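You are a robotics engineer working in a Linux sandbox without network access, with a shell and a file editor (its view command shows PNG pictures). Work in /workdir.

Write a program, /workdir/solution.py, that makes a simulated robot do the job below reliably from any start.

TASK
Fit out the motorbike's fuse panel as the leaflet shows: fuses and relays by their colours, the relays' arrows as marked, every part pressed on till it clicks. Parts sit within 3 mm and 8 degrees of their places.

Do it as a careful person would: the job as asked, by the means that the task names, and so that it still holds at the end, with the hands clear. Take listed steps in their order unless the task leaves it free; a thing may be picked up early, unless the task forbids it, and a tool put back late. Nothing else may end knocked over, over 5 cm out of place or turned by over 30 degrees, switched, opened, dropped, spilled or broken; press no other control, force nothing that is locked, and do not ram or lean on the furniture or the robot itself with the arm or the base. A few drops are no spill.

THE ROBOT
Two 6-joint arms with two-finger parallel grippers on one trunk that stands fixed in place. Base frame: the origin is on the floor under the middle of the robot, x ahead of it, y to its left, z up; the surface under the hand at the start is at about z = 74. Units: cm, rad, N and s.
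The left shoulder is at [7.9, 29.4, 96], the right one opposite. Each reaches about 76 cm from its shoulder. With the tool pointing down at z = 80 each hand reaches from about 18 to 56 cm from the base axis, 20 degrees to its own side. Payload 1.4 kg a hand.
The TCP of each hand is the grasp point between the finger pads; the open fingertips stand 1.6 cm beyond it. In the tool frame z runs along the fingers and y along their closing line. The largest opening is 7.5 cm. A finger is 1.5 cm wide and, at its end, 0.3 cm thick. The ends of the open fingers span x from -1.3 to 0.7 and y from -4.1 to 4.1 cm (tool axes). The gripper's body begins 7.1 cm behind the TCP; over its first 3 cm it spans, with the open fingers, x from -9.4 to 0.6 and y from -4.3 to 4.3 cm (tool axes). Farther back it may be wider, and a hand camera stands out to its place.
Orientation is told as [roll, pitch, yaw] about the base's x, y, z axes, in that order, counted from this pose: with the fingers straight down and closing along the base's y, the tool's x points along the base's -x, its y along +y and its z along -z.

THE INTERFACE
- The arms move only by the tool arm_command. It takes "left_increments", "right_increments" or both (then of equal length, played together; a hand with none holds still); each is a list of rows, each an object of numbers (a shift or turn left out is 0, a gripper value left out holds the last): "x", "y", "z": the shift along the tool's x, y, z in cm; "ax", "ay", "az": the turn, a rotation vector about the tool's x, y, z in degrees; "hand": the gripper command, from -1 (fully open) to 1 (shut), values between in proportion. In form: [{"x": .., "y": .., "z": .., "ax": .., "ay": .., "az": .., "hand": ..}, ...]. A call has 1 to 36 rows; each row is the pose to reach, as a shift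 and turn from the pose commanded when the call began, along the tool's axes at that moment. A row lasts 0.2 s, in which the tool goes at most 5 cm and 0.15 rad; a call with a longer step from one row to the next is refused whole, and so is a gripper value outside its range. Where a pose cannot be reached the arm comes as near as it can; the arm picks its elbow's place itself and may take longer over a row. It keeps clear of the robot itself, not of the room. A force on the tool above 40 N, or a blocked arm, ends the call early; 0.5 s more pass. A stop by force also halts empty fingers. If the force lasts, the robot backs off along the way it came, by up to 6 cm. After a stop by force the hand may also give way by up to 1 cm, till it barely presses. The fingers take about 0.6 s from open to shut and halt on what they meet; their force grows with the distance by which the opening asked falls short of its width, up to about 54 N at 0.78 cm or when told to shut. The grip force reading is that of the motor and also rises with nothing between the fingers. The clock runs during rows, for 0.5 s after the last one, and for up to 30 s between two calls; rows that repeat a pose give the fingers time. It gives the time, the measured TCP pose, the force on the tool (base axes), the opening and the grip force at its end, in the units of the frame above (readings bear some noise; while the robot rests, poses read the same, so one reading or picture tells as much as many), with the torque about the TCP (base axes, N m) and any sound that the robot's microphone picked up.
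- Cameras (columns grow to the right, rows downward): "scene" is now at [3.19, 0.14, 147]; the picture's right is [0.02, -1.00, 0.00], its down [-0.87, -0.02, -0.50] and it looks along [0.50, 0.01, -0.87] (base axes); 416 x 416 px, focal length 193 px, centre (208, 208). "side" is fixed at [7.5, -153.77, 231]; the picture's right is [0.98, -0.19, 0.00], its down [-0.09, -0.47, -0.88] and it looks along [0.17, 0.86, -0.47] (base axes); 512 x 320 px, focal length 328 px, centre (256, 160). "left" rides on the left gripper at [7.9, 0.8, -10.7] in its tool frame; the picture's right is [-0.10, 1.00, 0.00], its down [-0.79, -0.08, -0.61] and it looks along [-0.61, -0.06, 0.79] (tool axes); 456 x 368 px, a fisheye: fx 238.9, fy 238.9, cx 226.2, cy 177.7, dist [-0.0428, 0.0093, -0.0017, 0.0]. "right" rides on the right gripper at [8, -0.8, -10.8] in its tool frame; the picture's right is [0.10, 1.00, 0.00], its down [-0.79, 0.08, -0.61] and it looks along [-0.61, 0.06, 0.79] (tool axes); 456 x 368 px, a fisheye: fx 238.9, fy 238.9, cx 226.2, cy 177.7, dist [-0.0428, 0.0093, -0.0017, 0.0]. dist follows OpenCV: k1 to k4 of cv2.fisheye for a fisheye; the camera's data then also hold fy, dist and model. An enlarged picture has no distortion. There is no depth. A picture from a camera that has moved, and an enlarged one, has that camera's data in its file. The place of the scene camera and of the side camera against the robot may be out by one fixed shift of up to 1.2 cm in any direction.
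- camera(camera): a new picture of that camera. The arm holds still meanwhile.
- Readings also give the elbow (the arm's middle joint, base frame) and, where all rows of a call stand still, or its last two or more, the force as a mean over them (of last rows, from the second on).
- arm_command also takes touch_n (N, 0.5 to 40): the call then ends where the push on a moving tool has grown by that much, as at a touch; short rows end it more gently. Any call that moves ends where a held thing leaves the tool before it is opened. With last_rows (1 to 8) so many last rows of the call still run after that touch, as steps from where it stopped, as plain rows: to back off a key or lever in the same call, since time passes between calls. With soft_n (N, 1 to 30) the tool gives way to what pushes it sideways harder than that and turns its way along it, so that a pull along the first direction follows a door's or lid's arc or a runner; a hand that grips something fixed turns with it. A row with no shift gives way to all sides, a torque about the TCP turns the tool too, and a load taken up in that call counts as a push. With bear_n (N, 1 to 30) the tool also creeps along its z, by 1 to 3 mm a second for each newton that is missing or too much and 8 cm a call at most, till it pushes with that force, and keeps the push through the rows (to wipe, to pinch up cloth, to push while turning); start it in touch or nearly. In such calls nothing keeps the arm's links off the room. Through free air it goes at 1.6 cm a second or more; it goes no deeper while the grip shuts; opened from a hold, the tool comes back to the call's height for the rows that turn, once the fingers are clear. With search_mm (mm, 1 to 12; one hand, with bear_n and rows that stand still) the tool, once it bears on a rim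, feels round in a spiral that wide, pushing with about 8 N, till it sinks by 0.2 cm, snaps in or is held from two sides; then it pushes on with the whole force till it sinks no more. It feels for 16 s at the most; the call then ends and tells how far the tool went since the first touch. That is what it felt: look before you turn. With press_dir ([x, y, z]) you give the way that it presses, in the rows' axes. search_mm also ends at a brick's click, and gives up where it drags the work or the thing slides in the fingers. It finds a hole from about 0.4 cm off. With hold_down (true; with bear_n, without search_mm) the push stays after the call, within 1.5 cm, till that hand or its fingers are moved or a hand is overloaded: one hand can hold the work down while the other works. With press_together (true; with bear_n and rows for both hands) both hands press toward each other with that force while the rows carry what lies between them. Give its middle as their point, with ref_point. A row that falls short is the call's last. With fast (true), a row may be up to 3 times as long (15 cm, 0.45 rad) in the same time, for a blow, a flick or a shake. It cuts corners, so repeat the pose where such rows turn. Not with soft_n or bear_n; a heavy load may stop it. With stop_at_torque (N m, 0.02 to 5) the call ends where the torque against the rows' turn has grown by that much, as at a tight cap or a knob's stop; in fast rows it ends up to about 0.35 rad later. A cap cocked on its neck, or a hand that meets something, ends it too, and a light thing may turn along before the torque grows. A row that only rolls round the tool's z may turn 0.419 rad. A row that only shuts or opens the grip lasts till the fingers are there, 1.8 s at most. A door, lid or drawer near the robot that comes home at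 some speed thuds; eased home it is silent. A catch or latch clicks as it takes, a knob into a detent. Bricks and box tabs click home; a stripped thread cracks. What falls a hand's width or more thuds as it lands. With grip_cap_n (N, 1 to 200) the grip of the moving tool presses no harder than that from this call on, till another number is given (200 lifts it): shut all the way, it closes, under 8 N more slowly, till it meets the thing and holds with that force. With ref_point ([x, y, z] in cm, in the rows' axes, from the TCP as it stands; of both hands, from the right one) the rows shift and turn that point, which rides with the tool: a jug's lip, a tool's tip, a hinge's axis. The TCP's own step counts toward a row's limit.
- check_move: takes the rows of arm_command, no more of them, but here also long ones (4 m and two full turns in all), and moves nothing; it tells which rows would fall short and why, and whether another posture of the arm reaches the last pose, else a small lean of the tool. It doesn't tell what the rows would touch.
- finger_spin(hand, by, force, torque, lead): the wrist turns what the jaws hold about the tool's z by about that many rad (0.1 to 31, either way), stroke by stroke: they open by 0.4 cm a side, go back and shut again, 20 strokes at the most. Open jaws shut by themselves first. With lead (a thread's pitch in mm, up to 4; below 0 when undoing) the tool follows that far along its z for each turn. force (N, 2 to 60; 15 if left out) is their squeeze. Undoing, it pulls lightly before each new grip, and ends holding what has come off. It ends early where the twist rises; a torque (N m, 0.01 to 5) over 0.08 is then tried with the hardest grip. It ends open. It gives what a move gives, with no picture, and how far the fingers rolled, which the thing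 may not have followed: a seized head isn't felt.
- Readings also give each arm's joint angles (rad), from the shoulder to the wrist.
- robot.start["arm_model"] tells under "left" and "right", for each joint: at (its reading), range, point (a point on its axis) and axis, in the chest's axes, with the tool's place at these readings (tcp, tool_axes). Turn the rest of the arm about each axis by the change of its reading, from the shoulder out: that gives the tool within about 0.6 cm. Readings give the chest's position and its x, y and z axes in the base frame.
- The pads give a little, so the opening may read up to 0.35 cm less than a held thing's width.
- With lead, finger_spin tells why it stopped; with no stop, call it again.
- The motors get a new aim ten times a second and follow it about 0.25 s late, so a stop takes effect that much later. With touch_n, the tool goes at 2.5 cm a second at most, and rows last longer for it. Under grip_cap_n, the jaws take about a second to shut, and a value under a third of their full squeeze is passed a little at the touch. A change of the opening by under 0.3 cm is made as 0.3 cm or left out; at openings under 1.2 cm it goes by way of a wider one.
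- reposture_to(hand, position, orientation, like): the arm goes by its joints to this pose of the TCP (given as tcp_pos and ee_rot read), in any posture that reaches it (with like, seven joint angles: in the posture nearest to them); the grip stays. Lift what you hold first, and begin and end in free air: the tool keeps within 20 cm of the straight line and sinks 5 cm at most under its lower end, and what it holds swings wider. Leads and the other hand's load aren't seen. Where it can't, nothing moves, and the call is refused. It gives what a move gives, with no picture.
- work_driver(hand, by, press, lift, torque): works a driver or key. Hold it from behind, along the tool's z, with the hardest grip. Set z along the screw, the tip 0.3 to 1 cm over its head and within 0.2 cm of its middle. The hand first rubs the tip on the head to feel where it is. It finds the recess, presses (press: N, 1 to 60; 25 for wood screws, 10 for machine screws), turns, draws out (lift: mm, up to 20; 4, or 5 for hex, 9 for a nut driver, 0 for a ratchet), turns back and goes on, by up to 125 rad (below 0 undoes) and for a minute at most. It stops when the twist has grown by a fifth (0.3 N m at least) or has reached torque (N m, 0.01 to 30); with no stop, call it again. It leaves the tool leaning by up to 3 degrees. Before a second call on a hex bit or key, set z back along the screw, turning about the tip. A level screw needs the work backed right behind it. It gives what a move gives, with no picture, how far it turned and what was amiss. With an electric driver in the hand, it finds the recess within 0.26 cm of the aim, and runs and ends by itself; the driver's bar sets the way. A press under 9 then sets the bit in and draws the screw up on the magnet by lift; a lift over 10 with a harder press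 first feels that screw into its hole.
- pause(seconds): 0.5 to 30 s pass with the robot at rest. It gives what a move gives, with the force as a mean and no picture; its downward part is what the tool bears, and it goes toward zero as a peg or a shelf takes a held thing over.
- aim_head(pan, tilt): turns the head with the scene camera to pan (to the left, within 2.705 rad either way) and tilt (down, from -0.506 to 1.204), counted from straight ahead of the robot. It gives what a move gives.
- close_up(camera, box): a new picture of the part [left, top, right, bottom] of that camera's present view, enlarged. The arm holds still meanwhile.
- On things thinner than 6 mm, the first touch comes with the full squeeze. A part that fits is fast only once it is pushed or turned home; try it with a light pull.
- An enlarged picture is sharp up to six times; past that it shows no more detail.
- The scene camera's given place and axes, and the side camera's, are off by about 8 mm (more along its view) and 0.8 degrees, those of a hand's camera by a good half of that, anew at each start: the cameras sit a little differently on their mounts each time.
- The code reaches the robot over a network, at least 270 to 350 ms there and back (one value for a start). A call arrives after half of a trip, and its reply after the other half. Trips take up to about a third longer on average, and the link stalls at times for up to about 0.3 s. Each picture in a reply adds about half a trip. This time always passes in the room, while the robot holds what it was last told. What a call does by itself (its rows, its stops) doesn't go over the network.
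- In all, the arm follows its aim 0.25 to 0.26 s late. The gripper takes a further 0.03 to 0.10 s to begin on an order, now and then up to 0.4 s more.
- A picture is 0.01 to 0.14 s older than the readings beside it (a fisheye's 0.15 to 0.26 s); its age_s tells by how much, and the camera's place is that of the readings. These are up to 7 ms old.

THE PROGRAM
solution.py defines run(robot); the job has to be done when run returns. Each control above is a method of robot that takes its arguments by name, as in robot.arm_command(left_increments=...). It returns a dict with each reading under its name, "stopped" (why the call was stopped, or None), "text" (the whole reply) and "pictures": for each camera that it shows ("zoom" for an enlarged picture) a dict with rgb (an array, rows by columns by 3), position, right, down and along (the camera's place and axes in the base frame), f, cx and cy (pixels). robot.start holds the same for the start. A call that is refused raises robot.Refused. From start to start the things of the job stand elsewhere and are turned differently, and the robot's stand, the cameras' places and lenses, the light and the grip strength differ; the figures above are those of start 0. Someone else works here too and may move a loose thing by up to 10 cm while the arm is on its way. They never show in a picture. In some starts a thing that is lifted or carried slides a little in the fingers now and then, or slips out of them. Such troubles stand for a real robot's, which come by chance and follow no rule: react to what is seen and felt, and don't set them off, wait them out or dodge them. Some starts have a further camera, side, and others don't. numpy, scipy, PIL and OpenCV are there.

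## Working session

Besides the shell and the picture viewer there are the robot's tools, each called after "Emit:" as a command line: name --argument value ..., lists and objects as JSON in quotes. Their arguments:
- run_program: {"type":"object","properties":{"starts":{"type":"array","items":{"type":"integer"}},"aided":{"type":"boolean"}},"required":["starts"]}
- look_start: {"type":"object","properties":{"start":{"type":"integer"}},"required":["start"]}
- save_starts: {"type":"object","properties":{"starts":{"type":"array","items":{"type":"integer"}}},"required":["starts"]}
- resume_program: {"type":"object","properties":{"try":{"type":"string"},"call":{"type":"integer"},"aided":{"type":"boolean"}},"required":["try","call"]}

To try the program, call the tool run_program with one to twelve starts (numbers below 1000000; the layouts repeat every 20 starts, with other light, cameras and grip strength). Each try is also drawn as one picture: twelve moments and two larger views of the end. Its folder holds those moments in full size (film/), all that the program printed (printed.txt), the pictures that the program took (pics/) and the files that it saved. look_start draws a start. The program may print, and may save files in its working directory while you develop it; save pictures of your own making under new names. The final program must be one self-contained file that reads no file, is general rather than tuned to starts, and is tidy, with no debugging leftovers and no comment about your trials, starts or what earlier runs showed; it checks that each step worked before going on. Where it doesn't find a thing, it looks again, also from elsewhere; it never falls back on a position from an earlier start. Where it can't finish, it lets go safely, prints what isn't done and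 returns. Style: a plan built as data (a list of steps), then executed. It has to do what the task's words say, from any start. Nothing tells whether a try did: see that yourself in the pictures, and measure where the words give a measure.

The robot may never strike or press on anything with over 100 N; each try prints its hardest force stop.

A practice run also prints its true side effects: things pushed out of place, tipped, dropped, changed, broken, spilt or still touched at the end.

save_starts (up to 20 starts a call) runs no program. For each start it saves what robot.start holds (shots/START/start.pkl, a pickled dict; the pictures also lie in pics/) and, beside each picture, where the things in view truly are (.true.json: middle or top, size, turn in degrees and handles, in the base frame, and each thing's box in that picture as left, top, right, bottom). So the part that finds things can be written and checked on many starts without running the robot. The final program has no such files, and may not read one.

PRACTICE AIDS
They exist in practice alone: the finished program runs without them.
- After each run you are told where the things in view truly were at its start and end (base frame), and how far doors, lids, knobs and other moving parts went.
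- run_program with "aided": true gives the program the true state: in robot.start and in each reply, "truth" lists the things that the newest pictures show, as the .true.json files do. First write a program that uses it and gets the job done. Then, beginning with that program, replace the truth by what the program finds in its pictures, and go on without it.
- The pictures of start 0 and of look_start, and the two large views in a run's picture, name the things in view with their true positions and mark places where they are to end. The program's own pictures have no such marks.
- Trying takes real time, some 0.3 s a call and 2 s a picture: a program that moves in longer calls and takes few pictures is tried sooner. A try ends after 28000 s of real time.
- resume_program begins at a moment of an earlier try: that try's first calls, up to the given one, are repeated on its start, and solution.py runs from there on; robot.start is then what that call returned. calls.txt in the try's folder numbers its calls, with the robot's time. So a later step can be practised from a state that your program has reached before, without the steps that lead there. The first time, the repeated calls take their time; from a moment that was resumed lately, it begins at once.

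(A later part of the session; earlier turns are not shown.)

```bash
cd /workdir && cat src/j_skills.py src/k_run.py
```

```text
# ---------------------------------------------------------------- picking, passing on and pressing home

GIVE = 0.02  # cm by which an arm bends under each newton without its readings showing it
HARDEST = 33


class Fitter(Planner):
    """Does the work, and checks each step by eye or by feel."""

    def inspect(self, part, radius=0.4):
        """Measure with a hand's own camera how it holds a part, which may have slid."""
        arm = part.hand
        if not part.gripped:
            raise Trouble(f'the {part.name} has slipped out')
        view = arm.view(part.middle, part.shape.span + 1.0).seen_from(arm.pose)
        pads = inv(part.belief.T) @ shift(0.5 * EZ)
        belief, fit = part.belief.moved(more=spread((0.1, 0.01, 0.1), (0.3, 2, 0.3), pads)).after(view, part.shape, radius)
        if fit.score < 0.45:
            slid = part.belief.moved(more=spread((0.5, 0.02, 0.5), (0.5, 20, 0.5), pads))
            turned = part.belief.T @ pads @ turn(EY, np.arange(-60, 61, 5)) @ inv(pads)
            trials = [slid.after(view, part.shape, 0.4, start=T) for _, T in candidates(view, part.shape, turned, 1.0, 6, 80)]
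            best = max(trials, key=lambda trial: trial[1].score)
            log('  slid?', fit.score, best[1].score)  # dbg
            belief, fit = best if best[1].score > fit.score + 0.06 else (belief, fit)
        log('inspect', part.name, fit.score, int(fit.length), agreement(view, part.shape, fit.T), deg(part.belief.T @ inv(belief.T)), arm.width); show('inspect', view, (part.shape, fit.T))  # dbg
        if fit.score < 0.2:
            raise Trouble(f'the {part.name} is not made out in the {arm.name} hand')
        part.belief = belief
        if part.arrow is not None:
            part.read_arrow(view)

    def close_on(self, arm, part, width):
        """Shut the fingers on a part and check that they have met it."""
        arm.grip(0)
        log('shut', arm.name, arm.width, width, np.array(arm.reading('contact_force')))  # dbg
        if not -min(0.4, 0.6 * width) < arm.width - width < 0.25:
            raise Trouble(f'the {arm.name} hand missed the {part.name}')

    def take(self, arm, part, T):
        """Note that an arm now holds a part that was at the pose T, square between its fingers."""
        held = inv(arm.pose) @ T
        across = held[1, :3] if part.name == 'flasher can' else np.eye(3)[np.abs(held[1, :3]).argmax()]
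        across = unit(across * (1, 1, 0)) * np.sign(across @ held[1, :3])
        square = pose(Rotation.align_vectors([EY], [held[:3, :3] @ across])[0].as_matrix())
        middle = apply(held, part.shape.middle)
        held = shift(middle * (1, 0, 1)) @ square @ shift(-middle) @ held
        part.belief = Belief(held, spread((0.12, 0.03, 0.12), (1.0, 3, 1.0), inv(held) @ shift(0.5 * EZ)))
        if part.hand:
            part.hand.held = None
        part.hand, part.width, arm.held = arm, arm.width, part

    def release(self, part):
        arm = part.hand
        part.belief = Belief(part.pose, spread(0.3, 3))
        part.hand = arm.held = None
        arm.grip(max(arm.width + 2 * PLAY, 1.3))
        arm.slide(shift(5 * EZ) @ arm.pose, 0.8)

    def pick(self, part, arm, G, width):
        """Pick a part up from where it lies."""
        self.park(self.other(arm))
        start = part.pose
        room = arm.room(arm.reach(start @ G)[0], self.things(but=part)[1:], hand_balls(width))
        arm.grip(max(width + 2 * np.clip(room / 2, 0.15, 0.7), 1.3))
        over = TIP - apply(inv(G), part.corners)[:, 2].min()
        self.go(arm, start @ G @ shift(-(over + 2.5) * EZ))
        for back, radius, within in ((over + 2.5, 0.7, 0.3), (over + 0.6, 0.3, 0.08)):
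            arm.settle(self.aim(part, start, G) @ shift(-back * EZ), within)
            self.look(arm, part, radius)
        T = self.aim(part, start, G)
        arm.settle(T @ shift(-(over + 0.3) * EZ))
        if apply(T, TIP * EZ)[2] < 0.25:
            T = shift(-0.1 * EZ) @ T
        arm.slide(T, 0.7)
        log('down', deg(inv(T) @ arm.pose), np.array(arm.reading('contact_force')))  # dbg
        arm.settle(T, 0.06, tries=2)
        log('settled', deg(inv(T) @ arm.pose), np.array(arm.reading('contact_force')))  # dbg
        self.close_on(arm, part, width)
        self.take(arm, part, part.pose)
        arm.slide(shift(4 * EZ) @ arm.pose, 0.8)
        self.inspect(part)

    @staticmethod
    def aim(part, planned, G):
        """The tool's pose for a grasp that was planned when the part was believed at another pose."""
        turns = turn(EZ, np.arange(4) * 90) if part.arrow is not None else np.eye(4)[None]
        poses = part.pose @ turns
        return poses[np.argmin(degrees_between(planned, poses))] @ G

    def pass_on(self, part, taker, H, width):
        """Hand a part to the other hand, which takes it by the grasp H."""
        giver, planned = part.hand, part.belief.T
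        place = self.meeting(giver, inv(planned), taker, H)
        if place is None:
            raise Trouble(f'the hands find no place to pass the {part.name}')
        self.park(taker)
        self.go(giver, place @ inv(planned))
        self.inspect(part)
        if not np.isfinite(apart(inv(part.belief.T), giver.width, [inv(part.pose) @ self.aim(part, place, H)], [width], 0.08)):
            raise Trouble(f'the {part.name} has slid in the {giver.name} hand')
        taker.grip(max(width + 2 * PLAY, 1.3))
        over = TIP - apply(inv(H), part.corners)[:, 2].min()
        self.go(taker, self.aim(part, place, H) @ shift(-(over + 3.5) * EZ))
        other = Belief(giver.pose, spread(0.4, 1.2))
        for back, radius in ((over + 1.8, 0.8), (over + 0.5, 0.3), (None, 0.2)):
            other, seen = self.sight_hands(part, taker, other, radius)
            T = seen @ inv(part.pose) @ self.aim(part, place, H)
            if back:
                taker.settle(T @ shift(-back * EZ), 0.1 * back)
        taker.settle(T @ shift(-(over + 0.3) * EZ))
        taker.slide(T, 0.5)
        log('in', deg(inv(T) @ taker.pose), np.array(taker.reading('contact_force')))  # dbg
        taker.settle(T, 0.06, tries=2)
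        log('settled', deg(inv(T) @ taker.pose), np.array(taker.reading('contact_force')))  # dbg
        before = giver.pose
        self.close_on(taker, part, width)
        self.take(taker, part, seen @ inv(before @ part.belief.T) @ part.pose)
        giver.grip(max(giver.width + 2 * PLAY, 1.3))
        giver.slide(giver.pose @ shift(-6 * EZ), 0.8)
        self.inspect(part)
        self.park(giver)

    def sight_hands(self, part, taker, other, radius):
        """Refine where the giving hand is for the taking one by both their cameras; also gives the part's pose."""
        giver, fingers = part.hand, fingers_shape(taker.width)
        tips = other.moved(more=spread(0.03, 0.1)).inverse().moved(right=taker.pose)
        view = giver.view(apply(giver.pose @ tips.T, (-0.7, 0, -0.5)), 3.5 + radius, [(part.shape, part.pose)])
        view = view.seen_from(giver.pose)
        after, fit = tips.after(view, fingers, radius)
        log('tips', fit.score, int(fit.length), deg(inv(tips.T) @ after.T)); show('tips', view, (fingers, fit.T))  # dbg
        other = (after if fit.score > 0.45 and fit.length > 200 else tips).moved(right=inv(taker.pose)).inverse()
        prior = other.moved(right=part.belief.T, more=part.belief.cov)
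        view = taker.view(apply(prior.T, part.shape.middle), part.shape.span + radius + 0.6,
                          [(fingers_shape(giver.width), other.T)])
        belief, fit = prior.after(view, part.shape, radius)
        log('offer', fit.score, int(fit.length), agreement(view, part.shape, fit.T), deg(inv(prior.T) @ belief.T)); show('offer', view, (part.shape, fit.T))  # dbg
        if fit.score * agreement(view, part.shape, fit.T) < 0.15:
            raise Trouble(f'the {taker.name} hand does not see the {part.name} that it is to take')
        return Belief(belief.T @ inv(part.belief.T), other.cov), belief.T

    def lay_down(self, part):
        """Put a held part on a free stretch of the table."""
        arm, T = part.hand, self.resting(part)
        self.park(self.other(arm))
        self.go(arm, shift(4 * EZ) @ T)
        arm.slide(T, 0.7)
        self.release(part)

    def socket(self, arm, part):
        """A view of a part's socket, told against the panel that it shows, and where the panel seems to the arm."""
        X = part.seat[:3, 3]
        seated = [(p.shape, p.pose) for p in self.parts.values() if p.seated]
        view = arm.view(X, 4.5 + part.shape.span, seated + self.other(arm).things() + [(part.shape, part.pose)])
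        fit = best_fit(view, PANEL, np.eye(4), spread(0.3, 1, shift(X)), 0.5, spacing=9)
        log('socket', arm.name, fit.score, int(fit.length), apply(fit.T, X) - X, deg(fit.T)[3:]); show('socket', view, (PANEL, fit.T))  # dbg
        if fit.score < 0.35:
            raise Trouble(f'the {arm.name} camera does not make out the socket')
        view = view.seen_from(fit.T)
        return view.but(screens=view.screens[:2] + seated + [(PANEL, np.eye(4))]), fit.T

    def gauge(self, part, helper):
        """Where a held part is against the panel, by its hand's camera and by a helping hand's from the side."""
        arm = part.hand
        view, panel = self.socket(arm, part)
        belief = part.belief.moved(left=inv(panel) @ arm.pose, more=spread(0.25, 0.5))
        views = [view]
        with contextlib.suppress(Trouble):
            views += [self.socket(helper, part)[0]] if helper else []
        for view in views:
            view.screens.append((fingers_shape(arm.width), belief.T @ inv(part.belief.T)))
            after, fit = belief.after(view, part.shape, 0.3)
            log('gauge', fit.score, int(fit.length), after.T[:3, 3] - part.seat[:3, 3], deg(inv(belief.T) @ after.T)); show('gauge', view, (part.shape, fit.T))  # dbg
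            belief = after if fit.score > 0.4 else belief
        return belief.T

    def watch(self, part):
        """Bring the free hand to where it sees a held part along the closing line. None if it cannot get there."""
        arm = part.hand
        across = np.outer((1, -1), unit(arm.pose[:3, 1] * (1, 1, 0))) + 0.55 * EZ
        with contextlib.suppress(Trouble):
            return self.stand(part.seat[:3, 3] + part.entry * EZ, [self.other(arm)], across, (22, 28, 35), part, arm)

    def press(self, arm, home, rim):
        """Push the tool down toward a pose till there is a click, and ease off.

        The push also ends at the hardest force, or at a lesser one while the tool is still higher than the rim.
        """
        lag, self.link.heard = inv(arm.read) @ arm.command, ''
        for _ in range(30):
            height = arm.pose[2, 3] - home[2, 3]
            left = height + GIVE * max(arm.push, 0)
            log('  press', deg(inv(home) @ arm.pose), left, np.array(arm.reading('contact_force')), arm.width)  # dbg
            if self.clicked or arm.push > (12 if left > rim else HARDEST) or left < -0.6:
                break
            aside = untwist(inv(arm.pose) @ shift(height * EZ) @ home)
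            arm.slide(shift(-(0.22 if arm.push < 8 or arm.push > 28 else 0.35) * EZ) @ arm.pose @ twist(0.6 * aside))
        for _ in range(2):
            up = shift(GIVE * max(arm.push, 0) * arm.shoulder[2, :3])
            arm.step(inv(arm.command) @ up @ arm.read @ lag, 0.5)
        log('  eased', deg(inv(home) @ arm.pose), np.array(arm.reading('contact_force')), self.link.heard)  # dbg

    @property
    def clicked(self):
        return 'snap' in self.link.heard or 'click' in self.link.heard

    def insert(self, part):
        """Bring a held part over its socket and press it in."""
        arm = part.hand
        twin = self.placing(arm, part, inv(part.belief.T)[None], np.array([arm.width]))[1][0]
        seat = part.seat @ twin
        self.park(self.other(arm))
        self.go(arm, shift((part.entry + 4) * EZ) @ seat @ inv(part.belief.T))
        arm.slide(shift((part.entry + 1.6) * EZ) @ seat @ inv(part.belief.T))
        before = part.belief.T
        self.inspect(part)
        if degrees_between(before, part.belief.T) > 10 or not part.arrow_known:
            raise Trouble(f'the {part.name} is not held as it should be')
        helper = self.watch(part)
        for gap in (0.35, 0.2):
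            home = seat @ inv(self.gauge(part, helper)) @ arm.pose
            arm.settle(shift((part.entry + gap) * EZ) @ home, gap / 3, part.belief.T[:3, 3])
        checkpoint(self, 'hover ' + part.name)  # dbg
        self.press(arm, home, part.entry + 0.2)
        if not self.clicked and arm.pose[2, 3] - home[2, 3] > part.entry - 0.15:
            arm.slide(shift(1.0 * EZ) @ arm.pose)
            raise Trouble(f'the {part.name} did not find its socket')
        self.release(part)
        self.check(arm, part, seat)

    def check(self, arm, part, seat):
        """See how a part sits in its socket; it counts as seated if it has clicked and is neither high nor askew."""
        arm.grip(6)
        view, doubt = self.socket(arm, part)[0], spread((0.08, 0.08, 0.6), 3)
        fit = max((Fit(view, part.shape, seat, doubt, 7, shift(z * EZ) @ seat, 4) for z in np.arange(0, part.entry + 0.3, 0.2)),
                  key=lambda fit: fit.score)
        off = untwist(inv(seat) @ fit.T)
        log('check', part.name, fit.score, int(fit.length), deg(inv(seat) @ fit.T), self.clicked); show('check', view, (part.shape, fit.T))  # dbg
        part.belief = Belief(fit.T, spread(0.1, 1))
        part.seated = self.clicked and (fit.score < 0.35 or norm(off[:3]) < 0.3 and norm(off[3:]) < 0.12)
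        part.entered = not part.seated and fit.score > 0.3 and norm(off[:2]) < 0.3 and off[2] < part.entry

    def press_home(self, part):
        """Press on a part that stands in its socket, with shut fingertips."""
        seat = min(part.seat @ part.twins, key=lambda T: degrees_between(T, part.pose))
        turns = aimed(*(self.rng.uniform(lo, hi, 400) for lo, hi in ((-180, 180), (0, 30), (-180, 180))))
        poses = seat @ shift(part.shape.high[2] * EZ) @ turns @ shift(-np.array([FINGER[0, 1:3].mean(), 0, TIP]))
        costs = np.array([self.stance(arm, poses, np.zeros(len(poses)), self.things(but=part), shift(4 * EZ) @ poses, 0.2, 0)
                          + 15 * (1 + poses[:, 2, 2]) + np.abs(poses[:, 0, 1]) for arm in self.arms])
        a, k = np.unravel_index(costs.argmin(), costs.shape)
        arm, part.entered = self.arms[a], False
        self.park(self.other(arm))
        arm.grip(0)
        self.go(arm, shift((part.entry + 3) * EZ) @ poses[k])
        home = self.socket(arm, part)[1] @ poses[k]
        arm.settle(shift((part.pose[2, 3] - seat[2, 3] + 0.4) * EZ) @ home, 0.05, TIP * EZ)
        self.press(arm, home, part.entry + 1)
        arm.slide(shift(5 * EZ) @ arm.pose)
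        self.check(arm, part, seat)
        part.entered = False

    def advance(self, part):
        """Take a part one step nearer to its seat."""
        if part.entered:
            return self.press_home(part)
        if not part.hand:
            self.locate(part)
            self.examine(part)
        holds = self.chain(part)
        if not holds and part.hand:
            self.lay_down(part)
        elif not holds:
            raise Trouble(f'the {part.name} cannot be grasped as it lies')
        elif not part.hand:
            self.pick(part, *holds[0])
        elif len(holds) > 1:
            self.pass_on(part, *holds[1])
        else:
            self.insert(part)

    def recover(self):
        """After a trouble, note what has been dropped and get the hands out of tight places."""
        for arm in sorted(self.arms, key=lambda arm: arm.held is not None):
            if arm.held and not arm.held.gripped:
                arm.held.hand = arm.held.belief = arm.held = None
            if not arm.held:
                arm.grip(max(arm.width + 2 * PLAY, 1.3))
            if arm.room(arm.q, self.things(arm)) < 2:
                arm.slide(shift(3 * EZ) @ arm.pose if arm.held else arm.pose @ shift(-5 * EZ), 0.8)

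    def fit(self, name):
        """Get a part into its seat, trying again after troubles."""
        part, trouble, troubles = self.parts[name], None, 0
        for _ in range(30):
            try:
                if trouble:
                    self.recover()
                trouble = None
                self.advance(part)
            except Trouble as error:
                log('TROUBLE', error)  # dbg
                trouble, troubles = error, troubles + 1
            if part.seated:
                log('SEATED', name); checkpoint(self, name)  # dbg
                return
            if troubles > TRIES:
                break
        raise trouble or Trouble(f'the {name} does not click')

    def ready(self, side):
        self.calibrate(self.arms[side == 'right'])

    def let_go(self):
        """Lay down what is still held and take the hands away."""
        self.recover()
        for arm in self.arms:
            if arm.held:
                self.lay_down(arm.held)
        self.park(*self.arms)


# ---------------------------------------------------------------- the job

TRIES = 7
TRIES = 3  # dbg

# The steps in the leaflet's order: what is done, and the skill that does it with its arguments.
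PLAN = [('find the panel', Fitter.find_panel, ()),
        ('find the loose things', Fitter.survey, ()),
        ('calibrate the left arm', Fitter.ready, ('left',)),
        ('calibrate the right arm', Fitter.ready, ('right',))]
PLAN += [(f'fit the {name}', Fitter.fit, (name,))
         for name in ('blue relay', 'white relay', 'flasher can', 'ignition unit',
                      'yellow fuse', 'green fuse', 'red fuse', 'blue fuse', 'lid')]


def run(robot):
    fitter, steps = Fitter(robot), list(PLAN)
    return dev_run(fitter, steps)  # dbg
    try:
        while steps:
            _, skill, arguments = steps[0]
            skill(fitter, *arguments)
            steps.pop(0)
    except Trouble as trouble:
        print(f'Stopped because {trouble}. Not done: {", ".join(step[0] for step in steps)}.')
    try:
        fitter.let_go()
    except Trouble as trouble:
        print(f'The hands are not clear because {trouble}.')
```

```bash
cd /workdir && cat x_press.py x_order.py x_see.py t_seen.py offline.py t_all.py; ls runs | tail -30
```

```text
def run(robot):
    b=restore('/workdir/runs/015_start23/ck_139_hover_blue_fuse.pkl',robot); part=b.parts['blue fuse']; arm=part.hand; b.link.heard=''
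    seat=min(part.seat@part.twins,key=lambda T:degrees_between(T,part.pose))
    home=seat@inv(b.gauge(part,b.other(arm)))@arm.pose
    arm.settle(shift((part.entry+0.1)*EZ)@home,0.06,part.belief.T[:3,3])
    data=[]
    def tell(tag):
        F,M=np.array(arm.reading('contact_force')),np.array(arm.reading('wrist_torque'))
        print(tag,(arm.pose-home)[:3,3],deg(arm.pose@inv(home))[3:],F,M,b.link.heard); data.append((joints(arm.command),arm.q,F,M))
    tell('hover')
    for n in range(30):
        F=np.array(arm.reading('contact_force'))
        off=untwist(home@inv(arm.pose))[3:]
        lateral=(home-arm.pose)[:2,3]*0.6 if F[2]<5 else 0.04*F[:2]
        T=arm.pose.copy(); T[:3,:3]=rot(0.5*off)@T[:3,:3]; T[:3,3]+=(*lateral,-0.45 if 5<F[2]<30 else -0.25)
        with contextlib.suppress(Trouble): arm.slide(T)
        tell(n)
        if b.clicked or arm.push>38: break
    pickle.dump(data,open('lag.pkl','wb'))
    print(arm.width)
def STEPS(b,steps):
    s=start_number(); parts=steps[4:]
    pick={0:[4,2,5],1:[5,2,4],2:[6,4,0],3:[7,2,8]}[s%4]
    return b,steps[:4]+[parts[k] for k in pick]
def see(b,name):
    p=b.parts[name]
    for k in range(3):
        try:
            if not p.belief: b.locate(p)
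            b.examine(p); log('SEEN',name,p.middle,p.pose[:3,2],p.pose[:3,0],p.arrow); break
        except Trouble as t: log('TROUBLE',t); print(name,t)
    if name=='lid': checkpoint(b,'seen')
def STEPS(b,steps):
    return b,steps[:4]+[(w,see,a) for w,_,a in steps[4:]]
from lib import *
import lib,sys,glob
from offline import NAMES
from truth import truth
def seen(s,run=None):
    return restore(sorted(glob.glob('/workdir/runs/0[12][90]_start%d/ck_*_seen.pkl'%s))[-1])
if __name__=='__main__':
  for s in range(20):
    b=seen(s); t=true_parts(b,s); row=[]
    for k,n in NAMES.items():
        p=b.parts[k]
        row.append('  none ' if not p.belief else '   ?   ' if n not in t else '%4.2f%s'%(norm(p.middle-t[n]['at']),' a?' if not p.arrow_known else '   '))
    print('%2d'%s,' '.join(row),'leaf',b.fixtures['leaflet'][1][:2,3].round(1))
from lib import *
import lib
from truth import truth
NAMES={'white relay':'white relay','blue relay':'blue relay','flasher can':'flasher can','ignition unit':'red ignition unit','lid':'clear fuse lid',**{c+' fuse':c+' blade fuse' for c in FUSE_Y}}
def bench(s,flip=0,leaf=None):
    b=restore('/workdir/runs/012_start20/ck_068_cal.pkl'); T=truth(s); P=np.array([*np.array(T['fuse stand']['centre'][:2])+(14.3,-11.6),74]); t=true_parts(b,s)
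    b.ground=[(TABLE,np.eye(4)),(SHELF,shift(-P)),(PANEL,np.eye(4))]; b.parts=make_parts()
    for a in b.arms: a.base=shift(-P)@a.shoulder; a.errors[:]=0; a.eye=a.mount
    b.fixtures={'leaflet':(LEAFLET,shift(({0:14.85,1:18.9,6:18,12:17.7}.get(s,18),0,0))),'board':(FIXTURES['board'][0],shift((14.5,36,0)))}
    for n in('fuse stand','relay stand','flasher stand'):
        if n in t: b.fixtures[n]=(FIXTURES[n][0],shift(t[n]['at']*(1,1,0))@turn(EZ,t[n]['yaw']+90))
    for k,n in NAMES.items():
        if n not in t: continue
        p=b.parts[k]; X=t[n]['at']; yaw=t[n]['yaw']
        if k=='lid': R=turn(EZ,yaw+90)
        elif X[2]>3.3: R=turn(EZ,yaw+90)
        else:
            R=p.rests[0]; z=R[:3,2]; R=turn(EZ,yaw+180*flip+(90 if k=='ignition unit' else 0)-np.degrees(np.arctan2(z[1],z[0])))@R
        p.belief=Belief(shift(X)@R@shift(-p.shape.middle),np.eye(6))
    return b
from offline import *
import sys
for s in eval(sys.argv[1]):
    row=[]
    for flip in(0,1):
        b=bench(s,flip); r=[]
        for k in [a[2][0] for a in PLAN[4:]]:
            p=b.parts[k]
            if not p.belief: r.append('   ?  '); continue
            got=[]; lib.log=lambda *a:got.append(a)
            h=b.chain(p); r.append('%4.1f/%d'%(got[-1][2],len(h)) if h else ' -%s-  '%('P' if not any(np.isfinite(b.picking(a,p)).any() for a in b.arms) else 'C'))
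            p.belief=Belief(p.seat,np.eye(6)); p.seated=True
        row.append(' '.join(r))
    print('%2d'%s,' | '.join(row),flush=True)
015_start23
016_start20
016_start23
017_start20
017_start23
018_start20
018_start23
019_start0
019_start1
019_start2
019_start3
019_start4
019_start5
019_start6
019_start7
019_start8
019_start9
020_start10
020_start11
020_start12
020_start13
020_start14
020_start15
020_start16
020_start17
020_start18
020_start19
021_start23
022_start23
023_start23
```

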